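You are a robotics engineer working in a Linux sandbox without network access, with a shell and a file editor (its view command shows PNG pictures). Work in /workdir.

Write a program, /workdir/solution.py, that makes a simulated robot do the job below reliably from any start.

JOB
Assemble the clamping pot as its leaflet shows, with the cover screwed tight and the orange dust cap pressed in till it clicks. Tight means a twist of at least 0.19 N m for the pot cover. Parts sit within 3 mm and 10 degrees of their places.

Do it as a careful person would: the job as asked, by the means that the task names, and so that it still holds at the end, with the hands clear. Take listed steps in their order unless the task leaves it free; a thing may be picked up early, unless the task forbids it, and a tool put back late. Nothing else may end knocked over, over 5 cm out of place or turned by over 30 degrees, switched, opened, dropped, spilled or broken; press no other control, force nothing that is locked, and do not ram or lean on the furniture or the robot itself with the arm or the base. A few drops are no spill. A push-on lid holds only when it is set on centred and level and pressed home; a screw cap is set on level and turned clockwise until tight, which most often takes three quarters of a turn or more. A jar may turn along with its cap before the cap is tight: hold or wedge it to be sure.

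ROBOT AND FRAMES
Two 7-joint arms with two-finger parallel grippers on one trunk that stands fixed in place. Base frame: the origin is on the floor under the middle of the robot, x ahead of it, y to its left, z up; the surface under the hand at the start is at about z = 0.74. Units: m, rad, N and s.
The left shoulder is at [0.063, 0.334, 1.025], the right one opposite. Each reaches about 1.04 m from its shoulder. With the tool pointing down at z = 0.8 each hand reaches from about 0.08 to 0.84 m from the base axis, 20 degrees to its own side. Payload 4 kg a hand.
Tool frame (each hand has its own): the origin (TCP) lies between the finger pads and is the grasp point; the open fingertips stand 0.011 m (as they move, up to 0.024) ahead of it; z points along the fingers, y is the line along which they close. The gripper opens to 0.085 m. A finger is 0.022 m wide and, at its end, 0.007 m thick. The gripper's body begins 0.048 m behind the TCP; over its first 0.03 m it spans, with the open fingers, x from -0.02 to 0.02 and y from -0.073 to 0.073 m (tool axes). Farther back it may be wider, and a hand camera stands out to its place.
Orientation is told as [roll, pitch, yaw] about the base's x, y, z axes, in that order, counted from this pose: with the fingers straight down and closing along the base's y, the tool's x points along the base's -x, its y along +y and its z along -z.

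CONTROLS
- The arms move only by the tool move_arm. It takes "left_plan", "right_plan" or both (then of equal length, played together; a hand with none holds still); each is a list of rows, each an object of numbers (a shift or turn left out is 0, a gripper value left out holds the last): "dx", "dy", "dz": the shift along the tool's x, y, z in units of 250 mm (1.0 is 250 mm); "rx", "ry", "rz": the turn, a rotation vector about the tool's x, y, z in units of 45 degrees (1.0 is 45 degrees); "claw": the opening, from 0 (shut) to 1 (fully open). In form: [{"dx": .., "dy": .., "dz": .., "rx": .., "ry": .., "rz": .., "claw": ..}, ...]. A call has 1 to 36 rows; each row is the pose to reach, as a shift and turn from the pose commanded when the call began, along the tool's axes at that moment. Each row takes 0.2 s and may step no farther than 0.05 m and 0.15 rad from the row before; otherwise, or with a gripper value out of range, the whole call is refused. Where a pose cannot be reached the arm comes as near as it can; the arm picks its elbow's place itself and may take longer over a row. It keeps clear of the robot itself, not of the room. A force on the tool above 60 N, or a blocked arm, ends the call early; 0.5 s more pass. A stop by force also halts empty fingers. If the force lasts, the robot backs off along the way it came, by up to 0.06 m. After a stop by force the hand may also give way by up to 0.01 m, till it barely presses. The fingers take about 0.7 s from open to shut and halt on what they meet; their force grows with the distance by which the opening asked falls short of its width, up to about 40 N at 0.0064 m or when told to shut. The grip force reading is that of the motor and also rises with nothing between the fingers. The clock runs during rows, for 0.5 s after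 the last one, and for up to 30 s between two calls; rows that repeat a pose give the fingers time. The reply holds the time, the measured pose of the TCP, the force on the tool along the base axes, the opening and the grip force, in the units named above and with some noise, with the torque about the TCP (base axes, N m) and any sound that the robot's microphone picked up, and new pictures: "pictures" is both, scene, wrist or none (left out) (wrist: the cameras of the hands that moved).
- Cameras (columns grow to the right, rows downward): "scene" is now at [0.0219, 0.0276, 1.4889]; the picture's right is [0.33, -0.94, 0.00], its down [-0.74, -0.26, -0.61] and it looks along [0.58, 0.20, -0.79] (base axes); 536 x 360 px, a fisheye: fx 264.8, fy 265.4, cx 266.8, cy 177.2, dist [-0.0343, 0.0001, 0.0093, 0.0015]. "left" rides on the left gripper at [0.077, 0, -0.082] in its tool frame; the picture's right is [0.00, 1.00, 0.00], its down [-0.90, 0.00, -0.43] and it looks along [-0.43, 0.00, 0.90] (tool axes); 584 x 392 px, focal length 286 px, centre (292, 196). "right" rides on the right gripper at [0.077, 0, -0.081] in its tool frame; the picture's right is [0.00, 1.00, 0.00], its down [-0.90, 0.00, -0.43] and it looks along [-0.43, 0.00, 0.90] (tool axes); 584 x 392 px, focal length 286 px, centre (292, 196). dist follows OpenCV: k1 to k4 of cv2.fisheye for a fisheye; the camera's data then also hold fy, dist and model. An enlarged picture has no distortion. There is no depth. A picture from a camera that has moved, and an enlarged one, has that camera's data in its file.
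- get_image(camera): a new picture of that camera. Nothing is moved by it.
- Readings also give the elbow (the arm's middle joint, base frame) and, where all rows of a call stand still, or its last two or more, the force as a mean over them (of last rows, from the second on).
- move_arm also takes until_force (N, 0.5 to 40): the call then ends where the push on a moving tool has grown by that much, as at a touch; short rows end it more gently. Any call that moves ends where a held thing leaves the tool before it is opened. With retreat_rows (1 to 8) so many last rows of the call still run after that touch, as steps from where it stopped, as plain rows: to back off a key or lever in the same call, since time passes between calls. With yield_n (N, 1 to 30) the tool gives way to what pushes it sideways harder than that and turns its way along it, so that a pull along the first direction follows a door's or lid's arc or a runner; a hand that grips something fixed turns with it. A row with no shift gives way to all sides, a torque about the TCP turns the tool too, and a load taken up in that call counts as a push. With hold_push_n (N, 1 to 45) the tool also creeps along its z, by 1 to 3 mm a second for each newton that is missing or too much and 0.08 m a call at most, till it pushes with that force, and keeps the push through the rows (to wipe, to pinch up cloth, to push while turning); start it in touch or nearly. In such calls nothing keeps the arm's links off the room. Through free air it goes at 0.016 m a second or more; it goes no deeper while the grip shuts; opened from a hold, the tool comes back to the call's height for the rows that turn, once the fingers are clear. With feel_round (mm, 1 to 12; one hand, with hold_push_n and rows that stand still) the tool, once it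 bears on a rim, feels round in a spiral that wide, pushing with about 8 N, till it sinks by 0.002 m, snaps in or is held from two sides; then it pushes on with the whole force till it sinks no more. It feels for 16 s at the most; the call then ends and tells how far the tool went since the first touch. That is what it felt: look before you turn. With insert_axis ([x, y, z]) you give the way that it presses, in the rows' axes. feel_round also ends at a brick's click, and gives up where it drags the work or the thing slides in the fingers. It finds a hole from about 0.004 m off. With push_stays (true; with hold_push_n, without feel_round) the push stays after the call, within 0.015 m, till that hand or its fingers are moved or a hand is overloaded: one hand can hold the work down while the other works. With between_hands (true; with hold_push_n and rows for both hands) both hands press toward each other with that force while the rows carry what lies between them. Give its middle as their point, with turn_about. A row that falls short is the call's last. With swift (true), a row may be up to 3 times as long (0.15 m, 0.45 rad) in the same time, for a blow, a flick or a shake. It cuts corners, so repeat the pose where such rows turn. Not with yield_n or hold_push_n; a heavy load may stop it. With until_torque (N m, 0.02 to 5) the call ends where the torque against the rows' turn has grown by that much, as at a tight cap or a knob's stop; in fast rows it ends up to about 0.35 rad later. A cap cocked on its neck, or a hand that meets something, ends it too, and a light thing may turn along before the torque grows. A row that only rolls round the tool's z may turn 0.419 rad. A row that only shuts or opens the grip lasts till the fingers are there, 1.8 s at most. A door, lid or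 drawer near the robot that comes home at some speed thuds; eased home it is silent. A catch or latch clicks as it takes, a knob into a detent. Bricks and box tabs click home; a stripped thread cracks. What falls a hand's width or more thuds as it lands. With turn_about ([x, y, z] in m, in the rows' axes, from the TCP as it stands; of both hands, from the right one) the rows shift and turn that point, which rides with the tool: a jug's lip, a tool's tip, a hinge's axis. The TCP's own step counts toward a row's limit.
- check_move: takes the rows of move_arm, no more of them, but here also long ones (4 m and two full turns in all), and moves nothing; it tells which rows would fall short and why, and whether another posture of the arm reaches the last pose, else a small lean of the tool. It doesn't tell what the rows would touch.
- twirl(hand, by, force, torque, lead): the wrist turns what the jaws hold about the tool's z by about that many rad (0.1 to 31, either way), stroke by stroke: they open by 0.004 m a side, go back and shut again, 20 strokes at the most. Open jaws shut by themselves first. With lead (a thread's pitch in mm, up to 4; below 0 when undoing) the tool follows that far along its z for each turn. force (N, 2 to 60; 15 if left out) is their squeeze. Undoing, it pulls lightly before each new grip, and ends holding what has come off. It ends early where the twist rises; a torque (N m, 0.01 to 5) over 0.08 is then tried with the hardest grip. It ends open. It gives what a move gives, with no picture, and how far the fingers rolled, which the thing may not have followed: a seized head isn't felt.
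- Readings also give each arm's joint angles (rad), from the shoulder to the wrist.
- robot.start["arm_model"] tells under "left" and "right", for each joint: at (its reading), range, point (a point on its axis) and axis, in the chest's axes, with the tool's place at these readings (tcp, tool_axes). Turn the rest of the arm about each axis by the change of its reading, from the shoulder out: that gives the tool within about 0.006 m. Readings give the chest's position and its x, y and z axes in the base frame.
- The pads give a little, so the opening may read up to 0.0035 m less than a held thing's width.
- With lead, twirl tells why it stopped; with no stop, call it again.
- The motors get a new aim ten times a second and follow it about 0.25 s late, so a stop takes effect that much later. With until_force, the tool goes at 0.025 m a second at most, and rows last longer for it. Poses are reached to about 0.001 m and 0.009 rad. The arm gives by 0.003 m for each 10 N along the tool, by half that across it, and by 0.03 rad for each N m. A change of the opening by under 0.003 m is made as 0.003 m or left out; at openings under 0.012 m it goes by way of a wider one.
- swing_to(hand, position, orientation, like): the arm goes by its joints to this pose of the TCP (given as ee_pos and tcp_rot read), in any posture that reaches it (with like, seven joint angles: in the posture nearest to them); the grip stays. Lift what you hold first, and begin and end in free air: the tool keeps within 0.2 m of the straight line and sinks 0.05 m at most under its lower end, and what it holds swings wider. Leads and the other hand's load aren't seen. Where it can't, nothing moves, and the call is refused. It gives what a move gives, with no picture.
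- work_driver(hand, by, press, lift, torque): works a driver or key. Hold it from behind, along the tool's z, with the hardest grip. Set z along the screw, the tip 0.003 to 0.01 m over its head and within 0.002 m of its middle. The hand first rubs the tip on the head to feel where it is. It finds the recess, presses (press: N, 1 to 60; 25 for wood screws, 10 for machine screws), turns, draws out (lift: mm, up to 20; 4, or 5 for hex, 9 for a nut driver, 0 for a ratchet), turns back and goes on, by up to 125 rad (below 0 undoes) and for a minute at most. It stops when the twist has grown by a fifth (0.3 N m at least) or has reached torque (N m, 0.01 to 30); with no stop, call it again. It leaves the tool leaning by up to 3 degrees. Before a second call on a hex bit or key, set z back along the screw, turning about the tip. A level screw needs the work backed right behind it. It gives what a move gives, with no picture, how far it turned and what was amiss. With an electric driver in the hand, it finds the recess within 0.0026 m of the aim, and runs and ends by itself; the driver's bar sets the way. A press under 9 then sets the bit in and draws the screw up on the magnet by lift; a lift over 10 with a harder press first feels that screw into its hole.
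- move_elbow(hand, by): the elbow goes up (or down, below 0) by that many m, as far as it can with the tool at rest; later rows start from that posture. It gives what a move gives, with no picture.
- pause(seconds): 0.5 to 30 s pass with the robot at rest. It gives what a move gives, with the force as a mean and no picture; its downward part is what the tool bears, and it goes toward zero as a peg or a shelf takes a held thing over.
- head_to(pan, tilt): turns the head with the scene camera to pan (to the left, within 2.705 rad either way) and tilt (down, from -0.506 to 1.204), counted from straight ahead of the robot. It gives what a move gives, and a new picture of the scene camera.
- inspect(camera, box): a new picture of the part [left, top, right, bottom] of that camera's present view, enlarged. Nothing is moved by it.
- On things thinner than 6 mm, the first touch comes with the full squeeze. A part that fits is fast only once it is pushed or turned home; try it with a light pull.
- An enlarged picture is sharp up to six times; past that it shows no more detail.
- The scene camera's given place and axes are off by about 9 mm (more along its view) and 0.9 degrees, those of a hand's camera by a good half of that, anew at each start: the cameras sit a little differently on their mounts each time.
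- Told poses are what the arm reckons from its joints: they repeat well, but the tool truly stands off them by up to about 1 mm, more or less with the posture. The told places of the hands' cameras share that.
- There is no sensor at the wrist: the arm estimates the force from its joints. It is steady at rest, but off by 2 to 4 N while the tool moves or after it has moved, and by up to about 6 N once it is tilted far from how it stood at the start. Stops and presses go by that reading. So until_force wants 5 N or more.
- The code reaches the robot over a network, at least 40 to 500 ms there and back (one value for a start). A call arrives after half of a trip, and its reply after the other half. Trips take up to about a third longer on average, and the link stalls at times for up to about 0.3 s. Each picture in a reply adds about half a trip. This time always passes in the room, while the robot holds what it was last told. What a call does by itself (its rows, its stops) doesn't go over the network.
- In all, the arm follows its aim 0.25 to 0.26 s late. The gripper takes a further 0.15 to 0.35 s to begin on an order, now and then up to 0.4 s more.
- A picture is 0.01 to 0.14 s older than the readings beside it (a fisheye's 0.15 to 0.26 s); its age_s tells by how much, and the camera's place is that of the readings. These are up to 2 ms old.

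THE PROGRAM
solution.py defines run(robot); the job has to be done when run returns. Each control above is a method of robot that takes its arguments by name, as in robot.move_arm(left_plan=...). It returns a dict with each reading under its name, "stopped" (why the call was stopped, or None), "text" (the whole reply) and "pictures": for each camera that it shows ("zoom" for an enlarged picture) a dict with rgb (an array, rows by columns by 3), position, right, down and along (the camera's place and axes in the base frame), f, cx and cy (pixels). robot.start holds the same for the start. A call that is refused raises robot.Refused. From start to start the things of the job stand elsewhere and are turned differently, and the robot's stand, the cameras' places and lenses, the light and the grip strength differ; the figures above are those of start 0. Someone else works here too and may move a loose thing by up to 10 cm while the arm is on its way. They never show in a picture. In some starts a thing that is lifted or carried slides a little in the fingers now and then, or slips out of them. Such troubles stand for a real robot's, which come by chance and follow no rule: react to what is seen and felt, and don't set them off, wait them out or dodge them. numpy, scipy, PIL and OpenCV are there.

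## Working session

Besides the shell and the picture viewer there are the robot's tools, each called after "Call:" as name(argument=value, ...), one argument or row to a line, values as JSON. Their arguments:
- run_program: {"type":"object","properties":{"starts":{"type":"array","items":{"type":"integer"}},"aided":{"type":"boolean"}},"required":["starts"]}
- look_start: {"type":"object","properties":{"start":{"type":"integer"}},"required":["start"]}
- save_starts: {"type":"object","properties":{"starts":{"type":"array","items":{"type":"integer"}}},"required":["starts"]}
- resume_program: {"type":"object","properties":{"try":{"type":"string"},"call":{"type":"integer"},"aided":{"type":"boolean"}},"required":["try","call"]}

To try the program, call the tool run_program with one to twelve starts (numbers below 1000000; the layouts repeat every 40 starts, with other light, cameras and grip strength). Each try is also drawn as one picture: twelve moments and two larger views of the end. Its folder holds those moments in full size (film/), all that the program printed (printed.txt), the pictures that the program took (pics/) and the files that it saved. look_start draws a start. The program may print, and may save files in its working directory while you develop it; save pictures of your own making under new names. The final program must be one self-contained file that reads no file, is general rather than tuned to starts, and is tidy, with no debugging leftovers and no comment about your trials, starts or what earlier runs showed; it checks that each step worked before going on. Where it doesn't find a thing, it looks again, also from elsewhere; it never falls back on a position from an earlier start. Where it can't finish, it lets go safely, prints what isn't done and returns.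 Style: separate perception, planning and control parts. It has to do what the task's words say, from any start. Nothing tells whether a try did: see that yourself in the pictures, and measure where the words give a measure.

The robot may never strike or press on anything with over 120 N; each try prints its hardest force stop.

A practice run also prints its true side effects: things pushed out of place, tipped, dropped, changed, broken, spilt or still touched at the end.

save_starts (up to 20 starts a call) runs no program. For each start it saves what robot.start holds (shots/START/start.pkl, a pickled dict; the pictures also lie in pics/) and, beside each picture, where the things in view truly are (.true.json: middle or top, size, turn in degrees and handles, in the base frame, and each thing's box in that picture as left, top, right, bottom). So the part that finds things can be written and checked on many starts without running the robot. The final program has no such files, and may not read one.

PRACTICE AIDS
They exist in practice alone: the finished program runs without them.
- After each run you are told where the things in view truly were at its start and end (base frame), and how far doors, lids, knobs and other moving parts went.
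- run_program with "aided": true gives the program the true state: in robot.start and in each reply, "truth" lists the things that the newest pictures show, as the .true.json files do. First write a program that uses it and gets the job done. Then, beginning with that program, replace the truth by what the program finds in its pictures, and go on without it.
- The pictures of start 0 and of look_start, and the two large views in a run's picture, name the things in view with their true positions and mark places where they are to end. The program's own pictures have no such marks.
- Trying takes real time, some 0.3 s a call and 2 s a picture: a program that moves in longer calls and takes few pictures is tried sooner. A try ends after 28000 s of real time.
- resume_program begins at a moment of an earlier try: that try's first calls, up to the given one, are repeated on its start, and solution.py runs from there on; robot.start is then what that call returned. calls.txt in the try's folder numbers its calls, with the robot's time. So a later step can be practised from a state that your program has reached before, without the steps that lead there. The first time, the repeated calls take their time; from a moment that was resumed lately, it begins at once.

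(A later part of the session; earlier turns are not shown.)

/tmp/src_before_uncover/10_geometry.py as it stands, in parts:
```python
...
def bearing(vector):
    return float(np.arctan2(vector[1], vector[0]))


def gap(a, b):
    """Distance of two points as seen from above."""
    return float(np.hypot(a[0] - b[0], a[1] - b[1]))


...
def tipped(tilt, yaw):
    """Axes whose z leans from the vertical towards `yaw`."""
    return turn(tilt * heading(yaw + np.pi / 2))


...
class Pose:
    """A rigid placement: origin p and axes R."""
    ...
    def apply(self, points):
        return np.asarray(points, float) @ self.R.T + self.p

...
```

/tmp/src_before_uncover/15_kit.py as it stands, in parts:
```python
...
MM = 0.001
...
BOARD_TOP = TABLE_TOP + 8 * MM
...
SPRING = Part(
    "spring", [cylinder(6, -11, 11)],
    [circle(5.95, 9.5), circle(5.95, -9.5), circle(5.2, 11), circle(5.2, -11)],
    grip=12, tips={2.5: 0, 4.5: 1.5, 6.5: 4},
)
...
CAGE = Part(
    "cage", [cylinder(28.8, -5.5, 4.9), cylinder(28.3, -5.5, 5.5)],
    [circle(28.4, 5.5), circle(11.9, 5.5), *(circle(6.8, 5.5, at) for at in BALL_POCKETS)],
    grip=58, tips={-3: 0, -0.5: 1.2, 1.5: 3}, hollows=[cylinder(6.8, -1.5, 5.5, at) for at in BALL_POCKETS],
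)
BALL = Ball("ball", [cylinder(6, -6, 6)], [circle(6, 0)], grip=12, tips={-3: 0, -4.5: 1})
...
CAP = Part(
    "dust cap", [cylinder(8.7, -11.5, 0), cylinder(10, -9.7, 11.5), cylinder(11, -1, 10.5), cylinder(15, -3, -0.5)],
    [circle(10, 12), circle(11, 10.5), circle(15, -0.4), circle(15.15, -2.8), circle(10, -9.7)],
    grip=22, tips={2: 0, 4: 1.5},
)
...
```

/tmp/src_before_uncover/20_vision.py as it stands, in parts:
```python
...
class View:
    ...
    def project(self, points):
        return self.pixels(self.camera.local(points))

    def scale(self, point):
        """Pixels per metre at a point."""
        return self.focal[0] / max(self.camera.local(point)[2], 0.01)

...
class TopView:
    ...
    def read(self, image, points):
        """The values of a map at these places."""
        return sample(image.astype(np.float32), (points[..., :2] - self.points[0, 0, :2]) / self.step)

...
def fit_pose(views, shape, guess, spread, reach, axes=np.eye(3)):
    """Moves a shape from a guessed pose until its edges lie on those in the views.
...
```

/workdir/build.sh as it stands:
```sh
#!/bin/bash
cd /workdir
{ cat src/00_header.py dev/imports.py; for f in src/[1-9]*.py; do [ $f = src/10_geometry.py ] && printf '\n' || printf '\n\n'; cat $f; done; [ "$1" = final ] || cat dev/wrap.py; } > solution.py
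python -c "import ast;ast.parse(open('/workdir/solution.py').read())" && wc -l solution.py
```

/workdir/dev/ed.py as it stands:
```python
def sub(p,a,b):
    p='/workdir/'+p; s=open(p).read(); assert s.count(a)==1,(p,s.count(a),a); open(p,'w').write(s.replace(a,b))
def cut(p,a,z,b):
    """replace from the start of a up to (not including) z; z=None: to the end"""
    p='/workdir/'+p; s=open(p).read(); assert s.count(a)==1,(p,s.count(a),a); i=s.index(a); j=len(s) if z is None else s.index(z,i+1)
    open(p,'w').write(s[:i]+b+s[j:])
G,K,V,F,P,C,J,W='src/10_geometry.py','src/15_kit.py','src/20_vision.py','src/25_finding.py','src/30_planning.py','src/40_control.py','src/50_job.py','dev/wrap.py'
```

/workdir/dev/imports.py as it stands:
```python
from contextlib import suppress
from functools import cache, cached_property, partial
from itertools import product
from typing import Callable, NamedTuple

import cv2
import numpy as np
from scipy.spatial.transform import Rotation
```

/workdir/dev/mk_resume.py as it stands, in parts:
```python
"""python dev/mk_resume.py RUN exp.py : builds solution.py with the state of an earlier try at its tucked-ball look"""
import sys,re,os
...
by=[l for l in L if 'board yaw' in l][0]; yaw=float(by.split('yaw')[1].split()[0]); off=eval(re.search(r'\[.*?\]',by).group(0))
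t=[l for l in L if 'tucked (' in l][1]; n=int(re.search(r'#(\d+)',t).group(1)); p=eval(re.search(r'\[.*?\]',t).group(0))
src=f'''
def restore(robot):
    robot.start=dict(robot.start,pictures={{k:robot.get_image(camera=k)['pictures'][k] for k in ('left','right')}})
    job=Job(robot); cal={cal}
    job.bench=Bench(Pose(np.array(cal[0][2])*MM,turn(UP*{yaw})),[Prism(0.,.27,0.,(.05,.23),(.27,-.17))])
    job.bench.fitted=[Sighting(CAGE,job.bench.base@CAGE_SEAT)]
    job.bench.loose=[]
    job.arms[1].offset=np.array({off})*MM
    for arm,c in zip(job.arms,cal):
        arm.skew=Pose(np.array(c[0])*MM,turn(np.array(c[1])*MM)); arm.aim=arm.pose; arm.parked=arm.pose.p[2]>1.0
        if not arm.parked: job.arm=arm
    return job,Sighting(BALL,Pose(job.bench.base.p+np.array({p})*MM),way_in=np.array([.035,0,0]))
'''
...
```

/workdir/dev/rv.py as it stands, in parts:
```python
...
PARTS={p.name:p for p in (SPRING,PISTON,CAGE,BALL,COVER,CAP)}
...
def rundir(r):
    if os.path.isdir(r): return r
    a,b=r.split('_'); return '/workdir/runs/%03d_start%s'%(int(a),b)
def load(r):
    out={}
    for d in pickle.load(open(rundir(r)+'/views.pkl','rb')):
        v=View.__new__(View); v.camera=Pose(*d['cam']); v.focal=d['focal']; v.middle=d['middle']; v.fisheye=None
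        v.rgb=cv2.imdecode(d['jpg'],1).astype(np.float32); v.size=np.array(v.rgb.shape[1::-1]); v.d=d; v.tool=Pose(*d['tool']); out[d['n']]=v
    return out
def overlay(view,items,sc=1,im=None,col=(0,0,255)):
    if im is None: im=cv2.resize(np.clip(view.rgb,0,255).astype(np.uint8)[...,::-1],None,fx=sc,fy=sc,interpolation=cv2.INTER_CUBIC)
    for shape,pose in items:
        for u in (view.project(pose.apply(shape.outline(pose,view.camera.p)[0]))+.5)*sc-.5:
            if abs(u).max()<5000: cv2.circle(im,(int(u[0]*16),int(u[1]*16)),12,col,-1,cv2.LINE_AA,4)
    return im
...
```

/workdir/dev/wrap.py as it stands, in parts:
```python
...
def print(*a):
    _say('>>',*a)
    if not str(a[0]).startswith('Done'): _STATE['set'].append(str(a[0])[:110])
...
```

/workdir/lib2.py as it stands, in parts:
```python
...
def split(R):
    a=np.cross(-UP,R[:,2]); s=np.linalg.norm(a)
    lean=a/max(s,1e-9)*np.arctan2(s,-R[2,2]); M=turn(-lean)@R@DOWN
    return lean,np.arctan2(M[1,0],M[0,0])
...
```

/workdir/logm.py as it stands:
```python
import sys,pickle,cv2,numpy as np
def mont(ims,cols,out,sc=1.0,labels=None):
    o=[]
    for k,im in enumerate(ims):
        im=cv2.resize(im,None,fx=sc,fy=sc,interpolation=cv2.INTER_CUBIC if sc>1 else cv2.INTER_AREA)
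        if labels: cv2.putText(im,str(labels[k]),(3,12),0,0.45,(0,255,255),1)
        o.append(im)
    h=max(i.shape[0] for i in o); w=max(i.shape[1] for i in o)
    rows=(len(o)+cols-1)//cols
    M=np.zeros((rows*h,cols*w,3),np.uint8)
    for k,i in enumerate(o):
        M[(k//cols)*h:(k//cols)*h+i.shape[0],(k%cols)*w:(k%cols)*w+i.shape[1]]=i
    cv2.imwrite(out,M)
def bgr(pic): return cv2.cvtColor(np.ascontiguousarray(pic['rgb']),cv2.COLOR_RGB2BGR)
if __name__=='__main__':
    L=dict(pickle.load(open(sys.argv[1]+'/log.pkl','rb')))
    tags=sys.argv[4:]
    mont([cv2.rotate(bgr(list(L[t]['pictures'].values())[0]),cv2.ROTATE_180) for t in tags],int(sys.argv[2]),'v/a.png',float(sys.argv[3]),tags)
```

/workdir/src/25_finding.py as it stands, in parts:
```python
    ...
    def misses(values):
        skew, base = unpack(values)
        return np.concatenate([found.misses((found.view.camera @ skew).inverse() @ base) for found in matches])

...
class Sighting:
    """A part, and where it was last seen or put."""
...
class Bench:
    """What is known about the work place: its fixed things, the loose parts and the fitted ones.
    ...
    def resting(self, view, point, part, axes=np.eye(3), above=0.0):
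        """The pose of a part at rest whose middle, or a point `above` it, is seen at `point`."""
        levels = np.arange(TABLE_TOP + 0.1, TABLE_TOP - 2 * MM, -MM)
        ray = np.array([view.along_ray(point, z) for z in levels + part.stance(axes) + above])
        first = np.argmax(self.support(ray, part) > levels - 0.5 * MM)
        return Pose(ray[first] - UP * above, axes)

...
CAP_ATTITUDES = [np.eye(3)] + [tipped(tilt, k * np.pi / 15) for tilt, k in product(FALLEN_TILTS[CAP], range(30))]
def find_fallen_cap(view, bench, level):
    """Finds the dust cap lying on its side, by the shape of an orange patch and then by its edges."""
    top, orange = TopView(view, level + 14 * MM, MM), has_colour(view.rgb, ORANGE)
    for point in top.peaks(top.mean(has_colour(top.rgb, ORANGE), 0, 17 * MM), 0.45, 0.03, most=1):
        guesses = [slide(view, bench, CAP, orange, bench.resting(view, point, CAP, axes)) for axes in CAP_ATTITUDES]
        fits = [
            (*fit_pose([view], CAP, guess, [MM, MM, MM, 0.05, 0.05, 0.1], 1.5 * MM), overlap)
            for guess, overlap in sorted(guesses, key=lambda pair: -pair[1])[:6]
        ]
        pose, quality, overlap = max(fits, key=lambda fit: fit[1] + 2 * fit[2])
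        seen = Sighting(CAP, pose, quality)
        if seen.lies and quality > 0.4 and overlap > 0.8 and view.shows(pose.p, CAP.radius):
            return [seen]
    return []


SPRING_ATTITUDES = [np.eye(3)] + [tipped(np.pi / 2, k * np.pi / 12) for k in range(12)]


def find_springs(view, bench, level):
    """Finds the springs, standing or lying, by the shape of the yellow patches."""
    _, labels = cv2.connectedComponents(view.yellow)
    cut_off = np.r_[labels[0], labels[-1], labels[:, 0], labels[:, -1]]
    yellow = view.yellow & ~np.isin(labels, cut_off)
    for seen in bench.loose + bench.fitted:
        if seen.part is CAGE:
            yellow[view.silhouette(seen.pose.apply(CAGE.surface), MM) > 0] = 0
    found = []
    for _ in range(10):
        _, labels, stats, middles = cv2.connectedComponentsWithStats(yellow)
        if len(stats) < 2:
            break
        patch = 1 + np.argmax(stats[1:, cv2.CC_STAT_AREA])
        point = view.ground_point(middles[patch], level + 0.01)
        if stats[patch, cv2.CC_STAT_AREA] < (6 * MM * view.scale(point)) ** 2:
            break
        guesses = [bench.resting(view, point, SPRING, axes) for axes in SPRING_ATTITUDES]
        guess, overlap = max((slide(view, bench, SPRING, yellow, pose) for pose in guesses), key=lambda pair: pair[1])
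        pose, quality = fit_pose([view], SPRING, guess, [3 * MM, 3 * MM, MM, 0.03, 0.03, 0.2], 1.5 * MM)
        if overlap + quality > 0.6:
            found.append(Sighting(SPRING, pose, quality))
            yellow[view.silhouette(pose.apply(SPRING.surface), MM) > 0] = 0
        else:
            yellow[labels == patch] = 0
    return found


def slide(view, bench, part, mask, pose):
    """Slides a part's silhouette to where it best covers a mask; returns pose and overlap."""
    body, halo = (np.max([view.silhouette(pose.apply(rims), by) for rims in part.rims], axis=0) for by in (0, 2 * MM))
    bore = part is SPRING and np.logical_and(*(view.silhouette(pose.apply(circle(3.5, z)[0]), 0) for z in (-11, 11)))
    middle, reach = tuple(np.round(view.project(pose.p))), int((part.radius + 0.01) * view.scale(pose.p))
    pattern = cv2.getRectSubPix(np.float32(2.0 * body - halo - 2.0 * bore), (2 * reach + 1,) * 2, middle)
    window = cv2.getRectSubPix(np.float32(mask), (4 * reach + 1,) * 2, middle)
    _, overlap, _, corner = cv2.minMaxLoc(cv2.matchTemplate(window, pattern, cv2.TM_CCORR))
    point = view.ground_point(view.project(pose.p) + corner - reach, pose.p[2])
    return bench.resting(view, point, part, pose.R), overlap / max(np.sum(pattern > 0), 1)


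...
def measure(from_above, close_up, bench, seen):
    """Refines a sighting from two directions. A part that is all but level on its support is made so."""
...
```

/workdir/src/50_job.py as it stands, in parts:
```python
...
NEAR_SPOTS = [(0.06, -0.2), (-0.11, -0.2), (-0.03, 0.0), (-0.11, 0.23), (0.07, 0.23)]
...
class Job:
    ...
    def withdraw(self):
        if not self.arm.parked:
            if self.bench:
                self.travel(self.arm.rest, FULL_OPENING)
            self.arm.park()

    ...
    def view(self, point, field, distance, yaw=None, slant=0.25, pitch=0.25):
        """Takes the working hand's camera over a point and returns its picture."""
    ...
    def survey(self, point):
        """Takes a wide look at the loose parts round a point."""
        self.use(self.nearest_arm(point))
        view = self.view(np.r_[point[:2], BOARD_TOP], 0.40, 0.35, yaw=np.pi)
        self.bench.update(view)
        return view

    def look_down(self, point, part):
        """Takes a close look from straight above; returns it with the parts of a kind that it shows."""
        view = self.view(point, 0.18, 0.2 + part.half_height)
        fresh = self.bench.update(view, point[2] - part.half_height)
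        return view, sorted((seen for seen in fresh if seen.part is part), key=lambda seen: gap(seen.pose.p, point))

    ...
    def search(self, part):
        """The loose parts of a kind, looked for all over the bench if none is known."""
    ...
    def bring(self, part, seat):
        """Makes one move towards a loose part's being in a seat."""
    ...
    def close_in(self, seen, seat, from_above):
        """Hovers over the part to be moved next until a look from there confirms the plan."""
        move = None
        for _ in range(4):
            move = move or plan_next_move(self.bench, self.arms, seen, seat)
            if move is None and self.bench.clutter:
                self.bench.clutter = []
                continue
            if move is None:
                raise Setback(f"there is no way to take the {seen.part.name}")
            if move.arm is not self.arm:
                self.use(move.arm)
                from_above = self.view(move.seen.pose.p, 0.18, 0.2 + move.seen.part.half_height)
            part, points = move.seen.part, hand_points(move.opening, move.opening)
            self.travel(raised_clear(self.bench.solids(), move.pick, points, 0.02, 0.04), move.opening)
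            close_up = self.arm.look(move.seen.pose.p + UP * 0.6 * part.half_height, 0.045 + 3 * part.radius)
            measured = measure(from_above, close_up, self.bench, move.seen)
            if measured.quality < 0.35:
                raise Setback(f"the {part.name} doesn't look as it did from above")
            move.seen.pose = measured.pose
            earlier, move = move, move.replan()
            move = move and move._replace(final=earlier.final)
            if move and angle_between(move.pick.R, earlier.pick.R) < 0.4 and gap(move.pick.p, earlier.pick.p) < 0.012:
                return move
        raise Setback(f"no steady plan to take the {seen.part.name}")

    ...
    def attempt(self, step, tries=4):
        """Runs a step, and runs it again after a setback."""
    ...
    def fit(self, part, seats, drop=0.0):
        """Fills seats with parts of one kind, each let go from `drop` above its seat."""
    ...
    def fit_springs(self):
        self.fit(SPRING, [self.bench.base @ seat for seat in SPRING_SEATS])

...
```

Call:
run_program(
  starts=[409,332,329,412,489,248,250,251],
)

```text
start 409: the program ran to its end; ended at 835 s after 408 calls; force stops 0; side effects: none; picture: runs/064_start409/film.png
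truly, at the start (base frame, m): die spring middle [0.55, 0.143, 0.759], turned 0.0 degrees; die spring middle [0.597, 0.176, 0.751], turned 150.0 degrees; die spring middle [0.539, 0.108, 0.759], turned 141.0 degrees; die spring middle [0.419, 0.058, 0.759], turned 164.0 degrees; pot piston middle [0.454, 0.14, 0.756], turned -42.0 degrees; ball cage middle [0.486, -0.02, 0.753], turned 81.0 degrees; steel ball middle [0.628, -0.103, 0.754], turned 128.0 degrees; steel ball middle [0.609, -0.065, 0.754], turned 132.0 degrees; pot cover middle [0.561, -0.286, 0.783], turned -87.0 degrees; dust cap middle [0.665, -0.326, 0.759], turned 139.0 degrees; clamping pot base middle [0.55, -0.18, 0.772], turned -90.0 degrees; pot kit board middle [0.52, -0.18, 0.75], turned -90.0 degrees; leaflet middle [0.801, -0.347, 0.873], turned -90.0 degrees; sliding jaw middle [0.61, 0.328, 0.751], turned 92.0 degrees; fixed jaw middle [0.61, 0.392, 0.751], turned 92.0 degrees; clamping knob middle [0.697, 0.308, 0.758], turned -90.0 degrees
truly, at the end (base frame, m): die spring middle [0.535, -0.194, 0.772], turned 7.0 degrees; die spring middle [0.565, -0.194, 0.772], turned -122.0 degrees; die spring middle [0.536, -0.165, 0.772], turned 65.0 degrees; die spring middle [0.566, -0.165, 0.772], turned 153.0 degrees; pot piston middle [0.551, -0.18, 0.791], turned -51.0 degrees; ball cage middle [0.551, -0.18, 0.799], turned 30.0 degrees; steel ball middle [0.571, -0.18, 0.804], turned 125.0 degrees; steel ball middle [0.542, -0.162, 0.804], turned 64.0 degrees; pot cover middle [0.55, -0.18, 0.795], turned -87.0 degrees; dust cap middle [0.551, -0.18, 0.835], turned 140.0 degrees; fixed jaw middle [0.61, 0.392, 0.751], turned 92.0 degrees
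Setback: the ball is no longer where it was; Setback: the ball is no longer where it was

start 332: the program ran to its end; ended at 1030 s after 437 calls; force stops 0; side effects: none; picture: runs/064_start332/film.png
truly, at the start (base frame, m): die spring middle [0.601, 0.341, 0.759], turned -172.0 degrees; die spring middle [0.562, 0.372, 0.751], turned 79.0 degrees; die spring middle [0.66, 0.373, 0.751], turned -83.0 degrees; die spring middle [0.627, 0.129, 0.759], turned 119.0 degrees; pot piston middle [0.463, 0.337, 0.756], turned -55.0 degrees; ball cage middle [0.469, 0.138, 0.753], turned -17.0 degrees; steel ball middle [0.543, 0.104, 0.754], turned -36.0 degrees; steel ball middle [0.613, 0.383, 0.746], turned -10.0 degrees; pot cover middle [0.571, -0.269, 0.783], turned 124.0 degrees; dust cap middle [0.639, -0.087, 0.759], turned -88.0 degrees; pot kit board middle [0.52, 0.02, 0.75], turned -90.0 degrees; clamping pot base middle [0.55, 0.02, 0.772], turned -90.0 degrees; sliding jaw middle [0.61, 0.528, 0.751], turned 92.0 degrees; clamping knob middle [0.697, 0.508, 0.758], turned -90.0 degrees
truly, at the end (base frame, m): die spring middle [0.535, 0.035, 0.772], turned 151.0 degrees; die spring middle [0.535, 0.005, 0.772], turned 125.0 degrees; die spring middle [0.565, 0.005, 0.772], turned -123.0 degrees; die spring middle [0.565, 0.035, 0.772], turned 178.0 degrees; pot piston middle [0.55, 0.02, 0.791], turned -66.0 degrees; ball cage middle [0.55, 0.02, 0.799], turned 29.0 degrees; steel ball middle [0.57, 0.02, 0.804], turned -37.0 degrees; steel ball middle [0.54, 0.038, 0.804], turned -20.0 degrees; pot cover middle [0.55, 0.02, 0.795], turned 123.0 degrees; dust cap middle [0.55, 0.02, 0.835], turned -88.0 degrees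; fixed jaw middle [0.61, 0.592, 0.751], turned 92.0 degrees; sliding jaw middle [0.61, 0.528, 0.751], turned 92.0 degrees; clamping knob middle [0.697, 0.508, 0.758], turned -90.0 degrees
Setback: the ball doesn't show in front of the cloth

start 329: the program ran to its end; ended at 812 s after 373 calls; force stops 0; side effects: none; picture: runs/064_start329/film.png
truly, at the start (base frame, m): die spring middle [0.55, 0.143, 0.759], turned 0.0 degrees; die spring middle [0.597, 0.176, 0.751], turned 150.0 degrees; die spring middle [0.539, 0.108, 0.759], turned 141.0 degrees; die spring middle [0.419, 0.058, 0.759], turned 164.0 degrees; pot piston middle [0.454, 0.14, 0.756], turned -42.0 degrees; ball cage middle [0.486, -0.02, 0.753], turned 81.0 degrees; steel ball middle [0.628, -0.103, 0.754], turned 128.0 degrees; steel ball middle [0.609, -0.065, 0.754], turned 132.0 degrees; pot cover middle [0.561, -0.286, 0.783], turned -87.0 degrees; dust cap middle [0.665, -0.326, 0.759], turned 139.0 degrees; clamping pot base middle [0.55, -0.18, 0.772], turned -90.0 degrees; pot kit board middle [0.52, -0.18, 0.75], turned -90.0 degrees; sliding jaw middle [0.61, 0.328, 0.751], turned 92.0 degrees; fixed jaw middle [0.61, 0.392, 0.751], turned 92.0 degrees; clamping knob middle [0.697, 0.308, 0.758], turned -90.0 degrees; aluminium billet middle [0.701, 0.39, 0.757], turned 2.0 degrees
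truly, at the end (base frame, m): die spring middle [0.535, -0.195, 0.772], turned 0.0 degrees; die spring middle [0.566, -0.195, 0.772], turned -122.0 degrees; die spring middle [0.536, -0.164, 0.772], turned 61.0 degrees; die spring middle [0.566, -0.165, 0.772], turned 154.0 degrees; pot piston middle [0.55, -0.18, 0.791], turned -51.0 degrees; ball cage middle [0.55, -0.18, 0.799], turned 30.0 degrees; steel ball middle [0.57, -0.18, 0.804], turned 130.0 degrees; steel ball middle [0.54, -0.163, 0.804], turned 61.0 degrees; pot cover middle [0.55, -0.18, 0.795], turned -88.0 degrees; dust cap middle [0.55, -0.18, 0.834], turned 129.0 degrees; fixed jaw middle [0.61, 0.392, 0.751], turned 92.0 degrees
clean

start 412: the program ran to its end; ended at 644 s after 320 calls; force stops 0; side effects: none; picture: runs/064_start412/film.png
truly, at the start (base frame, m): die spring middle [0.601, 0.341, 0.759], turned -172.0 degrees; die spring middle [0.562, 0.372, 0.751], turned 79.0 degrees; die spring middle [0.66, 0.373, 0.751], turned -83.0 degrees; die spring middle [0.627, 0.129, 0.759], turned 119.0 degrees; pot piston middle [0.463, 0.337, 0.756], turned -55.0 degrees; ball cage middle [0.469, 0.138, 0.753], turned -17.0 degrees; steel ball middle [0.543, 0.104, 0.754], turned -36.0 degrees; steel ball middle [0.613, 0.383, 0.746], turned -10.0 degrees; pot cover middle [0.571, -0.269, 0.783], turned 124.0 degrees; dust cap middle [0.639, -0.087, 0.759], turned -88.0 degrees; clamping pot base middle [0.55, 0.02, 0.772], turned -90.0 degrees; pot kit board middle [0.52, 0.02, 0.75], turned -90.0 degrees; sliding jaw middle [0.61, 0.528, 0.751], turned 92.0 degrees; clamping knob middle [0.697, 0.508, 0.758], turned -90.0 degrees; leaflet middle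 [0.809, -0.177, 0.873], turned -93.0 degrees; fixed jaw middle [0.61, 0.592, 0.751], turned 92.0 degrees
truly, at the end (base frame, m): die spring middle [0.536, 0.035, 0.772], turned 149.0 degrees; die spring middle [0.535, 0.005, 0.772], turned 118.0 degrees; die spring middle [0.566, 0.005, 0.772], turned -108.0 degrees; die spring middle [0.565, 0.035, 0.772], turned 176.0 degrees; pot piston middle [0.55, 0.02, 0.791], turned -68.0 degrees; ball cage middle [0.551, 0.019, 0.799], turned 30.0 degrees; steel ball middle [0.571, 0.02, 0.804], turned -41.0 degrees; steel ball middle [0.54, 0.037, 0.804], turned -31.0 degrees; steel ball middle [0.689, 0.212, 0.746], turned 169.0 degrees; pot cover middle [0.571, -0.269, 0.783], turned 124.0 degrees; fixed jaw middle [0.61, 0.592, 0.751], turned 92.0 degrees; sliding jaw middle [0.61, 0.528, 0.751], turned 92.0 degrees; clamping knob middle [0.697, 0.508, 0.758], turned -90.0 degrees
it did from above; Setback: the ball doesn't look as it did from above; Setback: the ball doesn't look as it did from above; Setback: the ball doesn't look as it did from above; Setback: the ball doesn't look as it did from above; Setback: the ball doesn't look as it did from above; Setback: the ball doesn't look as it did from above; Setback: the ball doesn't look as it did from above; Not done: put the three balls into the cage; screw the cover tight; press the dust cap in (the ball doesn't lo

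start 489: the program ran to its end; ended at 497 s after 176 calls; force stops 0; side effects: none; picture: runs/064_start489/film.png
truly, at the start (base frame, m): die spring middle [0.55, 0.143, 0.759], turned 0.0 degrees; die spring middle [0.597, 0.176, 0.751], turned 150.0 degrees; die spring middle [0.539, 0.108, 0.759], turned 141.0 degrees; die spring middle [0.419, 0.058, 0.759], turned 164.0 degrees; pot piston middle [0.454, 0.14, 0.756], turned -42.0 degrees; ball cage middle [0.486, -0.02, 0.753], turned 81.0 degrees; steel ball middle [0.628, -0.103, 0.754], turned 128.0 degrees; steel ball middle [0.609, -0.065, 0.754], turned 132.0 degrees; pot cover middle [0.561, -0.286, 0.783], turned -87.0 degrees; dust cap middle [0.665, -0.326, 0.759], turned 139.0 degrees; clamping pot base middle [0.55, -0.18, 0.772], turned -90.0 degrees; pot kit board middle [0.52, -0.18, 0.75], turned -90.0 degrees; sliding jaw middle [0.61, 0.328, 0.751], turned 92.0 degrees; clamping knob middle [0.697, 0.308, 0.758], turned -90.0 degrees; fixed jaw middle [0.61, 0.392, 0.751], turned 92.0 degrees; leaflet middle [0.801, -0.347, 0.873], turned -90.0 degrees
truly, at the end (base frame, m): die spring middle [0.535, -0.195, 0.772], turned -1.0 degrees; die spring middle [0.565, 0.038, 0.76], turned 87.0 degrees; die spring middle [0.535, -0.164, 0.772], turned 60.0 degrees; die spring middle [0.566, -0.165, 0.772], turned 135.0 degrees; pot piston middle [0.454, 0.14, 0.756], turned -42.0 degrees; ball cage middle [0.486, -0.02, 0.753], turned 81.0 degrees; steel ball middle [0.628, -0.103, 0.754], turned 128.0 degrees; steel ball middle [0.609, -0.065, 0.754], turned 132.0 degrees; pot cover middle [0.561, -0.286, 0.783], turned -87.0 degrees; fixed jaw middle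 [0.61, 0.392, 0.751], turned 92.0 degrees
pped out of the fingers; Setback: the spring doesn't look as it did from above; Setback: the spring doesn't look as it did from above; Setback: the spring doesn't look as it did from above; Setback: there is no way to take the spring; Setback: there is no way to take the spring; Setback: the spring doesn't look as it did from above; Setback: the spring doesn't look as it did from above; Not done: put the four springs into the base; put the piston on the post; put the cage on the piston; put the

start 248: the program ran to its end; ended at 794 s after 370 calls; force stops 0; side effects: none; picture: runs/064_start248/film.png
truly, at the start (base frame, m): die spring middle [0.492, 0.249, 0.759], turned -71.0 degrees; die spring middle [0.479, 0.21, 0.759], turned -180.0 degrees; die spring middle [0.687, 0.224, 0.759], turned -37.0 degrees; die spring middle [0.611, 0.036, 0.759], turned 9.0 degrees; pot piston middle [0.588, 0.255, 0.756], turned -19.0 degrees; ball cage middle [0.723, 0.086, 0.752], turned 91.0 degrees; steel ball middle [0.707, 0.144, 0.754], turned 133.0 degrees; steel ball middle [0.461, 0.158, 0.754], turned 122.0 degrees; steel ball middle [0.475, 0.119, 0.754], turned 31.0 degrees; pot cover middle [0.461, -0.308, 0.783], turned -109.0 degrees; dust cap middle [0.682, -0.275, 0.759], turned 60.0 degrees; clamping pot base middle [0.6, -0.08, 0.772], turned -90.0 degrees; pot kit board middle [0.57, -0.08, 0.75], turned -90.0 degrees; sliding jaw middle [0.66, 0.428, 0.751], turned 92.0 degrees; clamping knob middle [0.747, 0.408, 0.758], turned -90.0 degrees; fixed jaw middle [0.66, 0.492, 0.751], turned 92.0 degrees
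truly, at the end (base frame, m): die spring middle [0.585, -0.096, 0.772], turned -11.0 degrees; die spring middle [0.585, -0.066, 0.772], turned 159.0 degrees; die spring middle [0.615, -0.066, 0.772], turned 12.0 degrees; die spring middle [0.616, -0.095, 0.772], turned -128.0 degrees; pot piston middle [0.6, -0.08, 0.791], turned -19.0 degrees; ball cage middle [0.601, -0.081, 0.799], turned 30.0 degrees; steel ball middle [0.59, -0.098, 0.804], turned 131.0 degrees; steel ball middle [0.621, -0.08, 0.804], turned 122.0 degrees; steel ball middle [0.59, -0.062, 0.804], turned 31.0 degrees; pot cover middle [0.6, -0.08, 0.795], turned -109.0 degrees; dust cap middle [0.6, -0.08, 0.835], turned 60.0 degrees; fixed jaw middle [0.66, 0.492, 0.751], turned 92.0 degrees
Setback: the spring doesn't look as it did from above

start 250: the program ran to its end; ended at 765 s after 374 calls; force stops 0; side effects: none; picture: runs/064_start250/film.png
truly, at the start (base frame, m): die spring middle [0.552, 0.094, 0.759], turned 92.0 degrees; die spring middle [0.649, 0.007, 0.759], turned 92.0 degrees; die spring middle [0.554, -0.003, 0.759], turned 28.0 degrees; die spring middle [0.551, 0.236, 0.759], turned 102.0 degrees; pot piston middle [0.759, 0.131, 0.756], turned 45.0 degrees; ball cage middle [0.552, 0.168, 0.753], turned -32.0 degrees; steel ball middle [0.707, 0.034, 0.754], turned 166.0 degrees; steel ball middle [0.615, 0.021, 0.754], turned -155.0 degrees; steel ball middle [0.617, 0.146, 0.754], turned -174.0 degrees; pot cover middle [0.565, -0.343, 0.783], turned -114.0 degrees; dust cap middle [0.653, -0.358, 0.759], turned -12.0 degrees; clamping pot base middle [0.65, -0.08, 0.772], turned -90.0 degrees; pot kit board middle [0.62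, -0.08, 0.75], turned -90.0 degrees; sliding jaw middle [0.71, 0.428, 0.751], turned 92.0 degrees; clamping knob middle [0.797, 0.408, 0.758], turned -90.0 degrees; fixed jaw middle [0.71, 0.492, 0.751], turned 92.0 degrees
truly, at the end (base frame, m): die spring middle [0.636, -0.095, 0.772], turned 82.0 degrees; die spring middle [0.665, -0.065, 0.772], turned 101.0 degrees; die spring middle [0.636, -0.064, 0.772], turned -60.0 degrees; die spring middle [0.665, -0.095, 0.772], turned 12.0 degrees; pot piston middle [0.65, -0.08, 0.791], turned 35.0 degrees; ball cage middle [0.649, -0.08, 0.799], turned -96.0 degrees; steel ball middle [0.637, -0.096, 0.804], turned -152.0 degrees; steel ball middle [0.641, -0.062, 0.804], turned -155.0 degrees; steel ball middle [0.669, -0.082, 0.804], turned 178.0 degrees; pot cover middle [0.65, -0.08, 0.795], turned -115.0 degrees; dust cap middle [0.65, -0.08, 0.834], turned -12.0 degrees
clean

start 251: the program ran to its end; ended at 676 s after 314 calls; force stops 0; side effects: none; picture: runs/064_start251/film.png
truly, at the start (base frame, m): die spring middle [0.458, 0.099, 0.759], turned 14.0 degrees; die spring middle [0.523, 0.286, 0.759], turned 102.0 degrees; die spring middle [0.474, 0.246, 0.759], turned 55.0 degrees; die spring middle [0.523, 0.26, 0.759], turned -164.0 degrees; pot piston middle [0.496, 0.183, 0.756], turned 107.0 degrees; ball cage middle [0.664, 0.137, 0.753], turned -20.0 degrees; steel ball middle [0.593, 0.328, 0.754], turned 48.0 degrees; steel ball middle [0.541, 0.339, 0.754], turned -117.0 degrees; steel ball middle [0.69, 0.212, 0.746], turned 132.0 degrees; pot cover middle [0.558, -0.106, 0.783], turned -141.0 degrees; dust cap middle [0.452, -0.21, 0.759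], turned 56.0 degrees; clamping pot base middle [0.55, 0.02, 0.772], turned -90.0 degrees; pot kit board middle [0.52, 0.02, 0.75], turned -90.0 degrees; sliding jaw middle [0.61, 0.528, 0.751], turned 92.0 degrees; clamping knob middle [0.697, 0.508, 0.758], turned -90.0 degrees; fixed jaw middle [0.61, 0.592, 0.751], turned 92.0 degrees
truly, at the end (base frame, m): die spring middle [0.566, 0.035, 0.772], turned 84.0 degrees; die spring middle [0.566, 0.005, 0.772], turned 71.0 degrees; die spring middle [0.536, 0.035, 0.772], turned 26.0 degrees; die spring middle [0.535, 0.005, 0.772], turned 125.0 degrees; pot piston middle [0.55, 0.02, 0.791], turned 106.0 degrees; ball cage middle [0.55, 0.02, 0.799], turned -90.0 degrees; steel ball middle [0.54, 0.037, 0.804], turned 79.0 degrees; steel ball middle [0.54, 0.002, 0.804], turned -127.0 degrees; pot cover middle [0.55, 0.02, 0.795], turned -141.0 degrees; dust cap middle [0.55, 0.02, 0.834], turned 55.0 degrees; fixed jaw middle [0.61, 0.592, 0.751], turned 92.0 degrees; sliding jaw middle [0.61, 0.528, 0.751], turned 92.0 degrees; clamping knob middle [0.697, 0.508, 0.758], turned -90.0 degrees
clean
```

```bash
cd /workdir && grep -B2 "! the ball doesn't look" runs/064_start412/log.txt | grep measure | cut -c1-110 | head -8; grep -A30 "! the part slipped" runs/064_start489/log.txt | grep -v ">>\|park" | cut -c1-150 | head -14; python - <<'E'
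import sys,re; sys.path.insert(0,'dev')
from rv import *
ims=[];lab=[]
for r,key in (('64_412',"! the ball doesn't look"),('64_489',"! the spring doesn't look")):
    V=load(r); ns=[int(re.search(r'#(\d+)',l).group(1)) for l in open(rundir(r)+'/log.txt') if key in l]
    n=ns[1]; prev=max(k for k in V if k<n)
    for k in (prev,n):
        v=V[k]; its=[(PARTS[a],Pose(p,R)) for a,p,R in v.d['items']]; P=V[n].d['items'][-1][1]
        im=overlay(v,its,2); u=(v.project(P)+.5)*2-.5; h=int(.025*v.scale(P)*2)
        ims.append(cv2.resize(cv2.getRectSubPix(im,(2*h,2*h),tuple(u)),(310,310),interpolation=cv2.INTER_AREA)); lab.append('%s %d'%(r,k))
mont(ims,4,'/workdir/v/a.png',1.0,lab)
E
```

```text
 560.5 #281   measure ball [139.5, 192.3, -2.0] t0 y-0 d [0.5, 0.2, -0.0] q0.17 
 571.3 #286   measure ball [139.4, 192.4, -2.0] t0 y-0 d [0.7, -0.1, 0.0] q0.30 
 581.5 #291   measure ball [139.5, 192.1, -2.0] t0 y-0 d [0.8, -0.2, -0.0] q0.16 
 592.3 #296   measure ball [139.3, 192.4, -2.0] t0 y-0 d [0.7, 0.1, 0.0] q0.28 
 602.4 #301   measure ball [139.4, 192.8, -2.0] t0 y-0 d [0.9, 0.2, -0.0] q0.19 
 612.1 #306   measure ball [139.0, 192.2, -2.0] t0 y-0 d [0.4, 0.4, 0.0] q0.27 
 622.0 #311   measure ball [139.1, 192.6, -2.0] t0 y-0 d [0.9, 0.6, 0.0] q0.19 
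 632.2 #316   measure ball [139.1, 192.5, -2.0] t0 y-0 d [0.7, 0.0, 0.0] q0.22 
 308.1 #131    ! the part slipped out of the fingers q [0.3, 0.94, -0.43, 1.24, 0.32, 0.96, 0.73] at [580.0, -6.0, 810.0]
 316.2 #134   see cag[-63.7,159,6.2] q1.0 spr[16.3,216.3,6]t90 q0.5 bal[78.4,76.3,6] q0.7 bal[59.2,114.3,6] q0.7
 321.2 #136   see spr[-14.6,-15,23.9] q1.0 spr[-15.2,15.4,24] q0.7 spr[16.6,16.6,24] q0.6
 321.2 #136   empty 1
 329.8 #138   see spr[13.5,218,6]t90 q0.2
 339.1 #140   measure spring [12.2, 218.2, 6.0] t90 y75 d [-1.3, 0.2, 0.0] q0.23 
 339.1 #140    ! the spring doesn't look as it did from above q [0.4, 0.97, -0.42, 1.14, 0.38, 1.11, 0.75] at [567.0, 11.0, 820.0]
 350.7 #143   see spr[16.4,217.2,6]t90 q0.3
 360.3 #145   measure spring [17.4, 216.8, 6.0] t90 y73 d [1.1, -0.4, 0.0] q0.09 
 360.3 #145    ! the spring doesn't look as it did from above q [0.4, 0.97, -0.42, 1.13, 0.39, 1.12, 0.74] at [567.0, 10.0, 819.0]
 372.3 #148   see spr[16.1,217.2,6]t90 q0.3
 382.4 #150   measure spring [15.9, 217.0, 6.0] t90 y74 d [-0.3, -0.1, 0.0] q0.17 
 382.4 #150    ! the spring doesn't look as it did from above q [0.38, 0.97, -0.46, 1.14, 0.41, 1.12, 0.72] at [567.0, 11.0, 819.0]
 394.6 #153   see spr[12.8,218.1,6]t90 q0.3
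```

View /workdir/v/a.png

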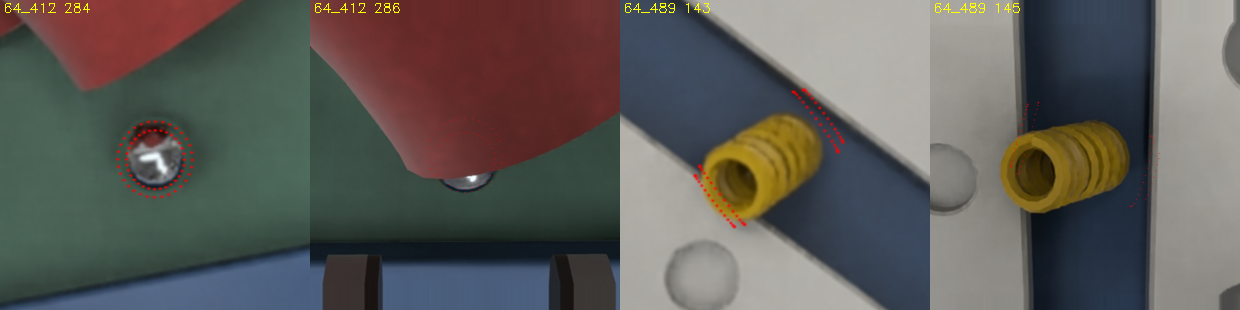

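```bash
cd /workdir && python - <<'E'
import sys; sys.path.insert(0,'dev')
from ed import *
sub(F,'''SPRING_ATTITUDES = [np.eye(3)] + [tipped(np.pi / 2, k * np.pi / 12) for k in range(12)]
''','''SPRING_ATTITUDES = [np.eye(3)] + [tipped(np.pi / 2, k * np.pi / 12) for k in range(12)]
LEANING_ATTITUDES = [tipped(tilt, k * np.pi / 8) for tilt, k in product((0.3, 0.6, 0.9, 1.2), range(16))]
''')
sub(F,'"""Finds the springs, standing or lying, by the shape of the yellow patches."""','"""Finds the springs, standing, lying or leaning, by the shape of the yellow patches."""')
sub(F,'''        guesses = [bench.resting(view, point, SPRING, axes) for axes in SPRING_ATTITUDES]
        guess, overlap = max((slide(view, bench, SPRING, yellow, pose) for pose in guesses), key=lambda pair: pair[1])
        pose, quality = fit_pose([view], SPRING, guess, [3 * MM, 3 * MM, MM, 0.03, 0.03, 0.2], 1.5 * MM)
        if overlap + quality > 0.6:
''','''        fit_among = partial(fit_patch, view, bench, SPRING, yellow, point)
        pose, quality, overlap = fit_among(SPRING_ATTITUDES, 1, [3 * MM, 3 * MM, MM, 0.03, 0.03, 0.2])
        if quality < 0.55:
            leaning = fit_among(LEANING_ATTITUDES, 6, [2 * MM, 2 * MM, MM, 0.15, 0.15, 0.2])
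            if leaning[1] > quality + 0.3:
                pose, quality, overlap = leaning
        if overlap + quality > 0.6:
''')
sub(F,'''        guesses = [slide(view, bench, CAP, orange, bench.resting(view, point, CAP, axes)) for axes in CAP_ATTITUDES]
        fits = [
            (*fit_pose([view], CAP, guess, [MM, MM, MM, 0.05, 0.05, 0.1], 1.5 * MM), overlap)
            for guess, overlap in sorted(guesses, key=lambda pair: -pair[1])[:6]
        ]
        pose, quality, overlap = max(fits, key=lambda fit: fit[1] + 2 * fit[2])
''','''        spread = [MM, MM, MM, 0.05, 0.05, 0.1]
        pose, quality, overlap = fit_patch(view, bench, CAP, orange, point, CAP_ATTITUDES, 6, spread)
''')
sub(F,'''def slide(view, bench, part, mask, pose):''','''def fit_patch(view, bench, part, mask, point, attitudes, most, spread):
    """Fits a part to the patch of a mask at a point, from the attitudes that cover it best.

    Returns the pose, the quality of the fit and the overlap with the patch.
    """
    guesses = [slide(view, bench, part, mask, bench.resting(view, point, part, axes)) for axes in attitudes]
    guesses = sorted(guesses, key=lambda pair: -pair[1])[:most]
    fits = [(*fit_pose([view], part, guess, spread, 1.5 * MM), overlap) for guess, overlap in guesses]
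    return max(fits, key=lambda fit: fit[1] + 2 * fit[2])


def slide(view, bench, part, mask, pose):''')
sub(J,'''            if measured.quality < 0.35:
''','''            if measured.quality < 0.35:
                self.bench.misses.append(move.pick)
''')
E
cat > dev/t_lean.py <<'E'
import sys,re,time; sys.path.insert(0,'dev')
from rv import *
def bench_of(r):
    L=open(rundir(r)+'/log.txt').read().split('\n')
    return Bench(Pose(np.array([eval(re.findall(r'\[.*?\]',l)[2]) for l in L if ' cal ' in l][0])*MM),[])
def sh(s,b): return '%s t%.0f b%.0f q%.2f'%(np.round((s.pose.p-b.base.p)*1000,1),np.degrees(s.pose.tilt),np.degrees(bearing(s.pose.axis)),s.quality)
if __name__=='__main__':
    r='64_489'; V=load(r); b=bench_of(r)
    for a,c in ((134,None),(138,140),(143,145),(148,150)):
        t=time.time(); f=find_springs(V[a],b,BOARD_TOP); t=time.time()-t
        print(a,'%.1fs'%t,[sh(s,b) for s in f], c and sh(measure(V[a],V[c],b,f[0]),b))
    n=0;t=time.time()
    for d in sorted(glob.glob('runs/056_*')+glob.glob('runs/064_start2*')):
        V=load(d); b=bench_of(d)
        for k,v in V.items():
            its=[i for i in v.d['items'] if i[0]=='spring']
            if its and v.d['width']>.08:
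                b.loose=[Sighting(CAGE,Pose(p,R)) for a,p,R in v.d['items'] if a=='cage']
                for s in find_springs(v,b,BOARD_TOP):
                    n+=1
                    if .15<s.pose.tilt<1.4: print(d,k,sh(s,b))
    print(n,time.time()-t)
E
python dev/t_lean.py
```

```text
134 3.3s ['[-48.1 144.8   6. ] t90 b46 q0.23', '[-75.5 177.4   6. ] t90 b29 q0.20', '[-80.2 143.3   6. ] t90 b136 q0.29', '[-49.4 174.8   6. ] t90 b133 q0.20', '[-81.1 160.4  11. ] t0 b152 q0.06', '[-66.1 140.8   6. ] t90 b104 q0.17', '[ 14.6 217.1  12.3] t22 b165 q0.97', '[16.  14.1 23.9] t0 b63 q0.60', '[-15.   13.5  25.3] t15 b77 q1.00'] None
138 0.4s ['[ 14.9 217.4  12.3] t28 b158 q1.00'] [ 14.8 217.4  12.4] t29 b159 q1.00
143 0.4s ['[ 14.9 217.4  12.4] t28 b158 q1.00'] [ 14.9 217.4  12.6] t29 b159 q1.00
148 0.4s ['[ 14.7 217.4  12.4] t27 b158 q1.00'] [ 14.8 217.3  13. ] t29 b159 q1.00
runs/056_start236 21 [-133.7  119.1   12.4] t42 b-47 q0.94
runs/056_start236 39 [-49.7 174.7  12.5] t36 b24 q0.91
runs/056_start237 21 [21.8 87.8 12.4] t29 b-126 q0.86
runs/056_start237 21 [-138.4   71.8   12.5] t35 b-38 q0.86
runs/056_start237 37 [-21.1 116.9  12.5] t40 b129 q0.89
runs/056_start237 37 [-67.3  82.6  11.3] t46 b109 q0.89
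runs/056_start237 37 [-138.7   71.9   11.4] t46 b84 q0.86
runs/056_start237 39 [21.7 87.2 12.5] t43 b70 q0.89
runs/056_start237 39 [-21.1 117.2  12.5] t40 b48 q0.86
runs/056_start238 39 [-41.3 210.2  12.4] t30 b14 q0.91
runs/056_start239 37 [-54.4  80.   12.4] t42 b109 q0.94
runs/056_start240 122 [16.2 15.5 25.2] t10 b-152 q0.97
runs/056_start240 148 [16.2 15.6 25.2] t10 b-156 q0.94
runs/056_start243 39 [82.2 77.4 11.6] t48 b91 q0.86
runs/056_start243 39 [-41.6  84.1  12.3] t11 b57 q0.94
runs/056_start246 39 [30.7 96.6 12.5] t39 b68 q0.89
runs/056_start246 39 [-29.3  83.   11.5] t49 b50 q0.89
runs/056_start246 39 [-38.8 214.5  12.5] t31 b6 q0.89
runs/056_start247 21 [-147.3  122.3   12.4] t9 b-43 q1.00
runs/056_start247 39 [-49.8 298.7  12.4] t40 b-29 q0.91
runs/056_start262 37 [-41.7 124.2  12.4] t36 b119 q0.89
runs/056_start262 37 [-140.   319.4   12.5] t24 b-68 q0.91
runs/056_start262 39 [57.3 85.7 12.5] t38 b84 q0.94
runs/056_start262 39 [-41.9 124.   12.5] t40 b45 q0.91
runs/064_start248 39 [ 11.5 116.1  12.5] t35 b55 q0.86
runs/064_start248 39 [ 87.7 304.3  12.3] t19 b-101 q0.91
runs/064_start248 48 [-49.1 116.6  11.6] t54 b-0 q0.80
runs/064_start250 21 [-99.2 173.8  11.5] t50 b-68 q0.91
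runs/064_start250 37 [-94.9  76.6  11.6] t46 b90 q0.89
runs/064_start251 21 [-92.1  78.9  12.5] t29 b-46 q0.94
326 36.256176471710205
```

```bash
cd /workdir && python - <<'E'
import sys; sys.path.insert(0,'dev')
from ed import *
sub(F,'''        if quality < 0.55:
            leaning''','''        if quality < 0.55 and gap(view.camera.p, point) < 0.06:
            leaning''')
sub(F,"if leaning[1] > quality + 0.3:","if leaning[0].tilt > 0.4 and leaning[1] > quality + 0.3:")
sub(F,"product((0.3, 0.6, 0.9, 1.2), range(16))","product((0.5, 0.75, 1.0, 1.25), range(16))")
p='dev/mk_resume.py'; s=open(p).read()
s=s.replace("""t=[l for l in L if 'tucked (' in l][1]; n=""","""t=([l for l in L if 'tucked (' in l]+['#0 [0,0,0]']*2)[1]; n=""").replace(",way_in=np.array([.035,0,0]))",")")
open(p,'w').write(s)
E
python dev/t_lean.py | cut -c1-150 | tail -8
cat > dev/e15.py <<'E'

def _run(robot):
    job,_=restore(robot); job.bench.fitted=[]
    for spot in NEAR_SPOTS[2:]: job.survey(job.bench.base.apply([*spot,0]))
    job.fit_springs(); job.withdraw()
E
python dev/mk_resume.py 64_489 dev/e15.py
```

```text
134 0.9s ['[-48.1 144.8   6. ] t90 b46 q0.23', '[-75.5 177.4   6. ] t90 b29 q0.20', '[-80.2 143.3   6. ] t90 b136 q0.29', '[-49.4 174.8   6. ] t90 b13
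138 0.4s ['[ 14.9 217.3  12.5] t29 b158 q1.00'] [ 14.8 217.4  12.4] t29 b158 q1.00
143 0.5s ['[ 14.9 217.4  12.5] t29 b158 q1.00'] [ 14.9 217.4  12.6] t29 b159 q1.00
148 0.5s ['[ 14.8 217.3  12.5] t29 b158 q1.00'] [ 14.8 217.3  13. ] t29 b159 q1.00
runs/064_start248 48 [-48.5 116.5  12.2] t47 b-179 q0.83
326 31.966875314712524
resume at 0
```

Call:
resume_program(
  try="064_start489",
  call=136,
)

```text
start 489: the program ran to its end; ended at 483 s after 63 calls; force stops 0; side effects: none; picture: runs/065_start489/film.png
truly, at the start (base frame, m): die spring middle [0.55, 0.143, 0.759], turned 0.0 degrees; die spring middle [0.597, 0.176, 0.751], turned 150.0 degrees; die spring middle [0.539, 0.108, 0.759], turned 141.0 degrees; die spring middle [0.419, 0.058, 0.759], turned 164.0 degrees; pot piston middle [0.454, 0.14, 0.756], turned -42.0 degrees; ball cage middle [0.486, -0.02, 0.753], turned 81.0 degrees; steel ball middle [0.628, -0.103, 0.754], turned 128.0 degrees; steel ball middle [0.609, -0.065, 0.754], turned 132.0 degrees; pot cover middle [0.561, -0.286, 0.783], turned -87.0 degrees; dust cap middle [0.665, -0.326, 0.759], turned 139.0 degrees; clamping pot base middle [0.55, -0.18, 0.772], turned -90.0 degrees; pot kit board middle [0.52, -0.18, 0.75], turned -90.0 degrees; sliding jaw middle [0.61, 0.328, 0.751], turned 92.0 degrees; clamping knob middle [0.697, 0.308, 0.758], turned -90.0 degrees; fixed jaw middle [0.61, 0.392, 0.751], turned 92.0 degrees; leaflet middle [0.801, -0.347, 0.873], turned -90.0 degrees
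truly, at the end (base frame, m): die spring middle [0.535, -0.195, 0.772], turned -1.0 degrees; die spring middle [0.566, -0.195, 0.772], turned 103.0 degrees; die spring middle [0.535, -0.164, 0.772], turned 60.0 degrees; die spring middle [0.566, -0.165, 0.772], turned 135.0 degrees; pot piston middle [0.454, 0.14, 0.756], turned -42.0 degrees; ball cage middle [0.486, -0.02, 0.753], turned 81.0 degrees; pot cover middle [0.561, -0.286, 0.783], turned -87.0 degrees; fixed jaw middle [0.61, 0.392, 0.751], turned 92.0 degrees
Setback: the part slipped out of the fingers
```

```bash
cd /workdir && grep "measure\|MOVE\|fingers\|inhand\|empty\|!" runs/065_start489/log.txt | cut -c1-150 | head -20
```

```text
 348.9 #12   empty 1
 377.2 #20   measure spring [14.9, 217.2, 12.0] t29 y1 d [0.2, -0.2, -0.5] q1.00 
 377.2 #20 MOVE spring right final merit -2.1 open 22 pick [9.8, 221.1, 39.5] t29 y-8 place [23.0, -15.0, 51.0] t0 y-0
 391.7 #27   fingers 0.0 -> 11.7
 393.5 #29     move_arm stopped in row 1 (right hand): the held thing left the tool; the commanded pose is now the measured one [] 
 394.5 #29    ! the part slipped out of the fingers q [1.1, 0.92, 0.42, 1.44, 0.22, 0.67, -1.2] at [560.0, 42.0, 804.0]
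 394.5 #29 >> Setback: the part slipped out of the fingers
 414.1 #36   empty 1
 435.9 #42   measure spring [14.8, 217.0, 10.0] t31 y3 d [0.1, 0.2, -2.5] q1.00 
 435.9 #42 MOVE spring right final merit -4.7 open 22 pick [7.5, 221.7, 38.9] t31 y-8 place [23.0, -15.0, 53.0] t0 y0
 450.8 #49   fingers 0.0 -> 11.7
 456.6 #52   inhand d [0.2, -0.3, 0.0] rot 0.0 q0.86  
 470.1 #58   fingers 18.0 -> 17.7
 475.7 #61   empty 0
```

```bash
cd /workdir && grep -A12 "tucked (" runs/064_start412/log.txt | grep -m2 " see "; cat > dev/e16.py <<'E'

def _run(robot):
    job,_=restore(robot); P=job.bench.base.apply([.139,.192,-.002]); job.look_down(P,BALL)
    job.attempt(lambda:job.bring(BALL,job.bench.base@Pose([-.1,.1,.006])),tries=8); job.withdraw()
E
python dev/mk_resume.py 64_412 dev/e16.py
```

```text
 553.5 #277   see bal[137.9,191.7,-2] q0.5
 556.3 #279   see bal[139,192.1,-2] q0.7
resume at 263
```

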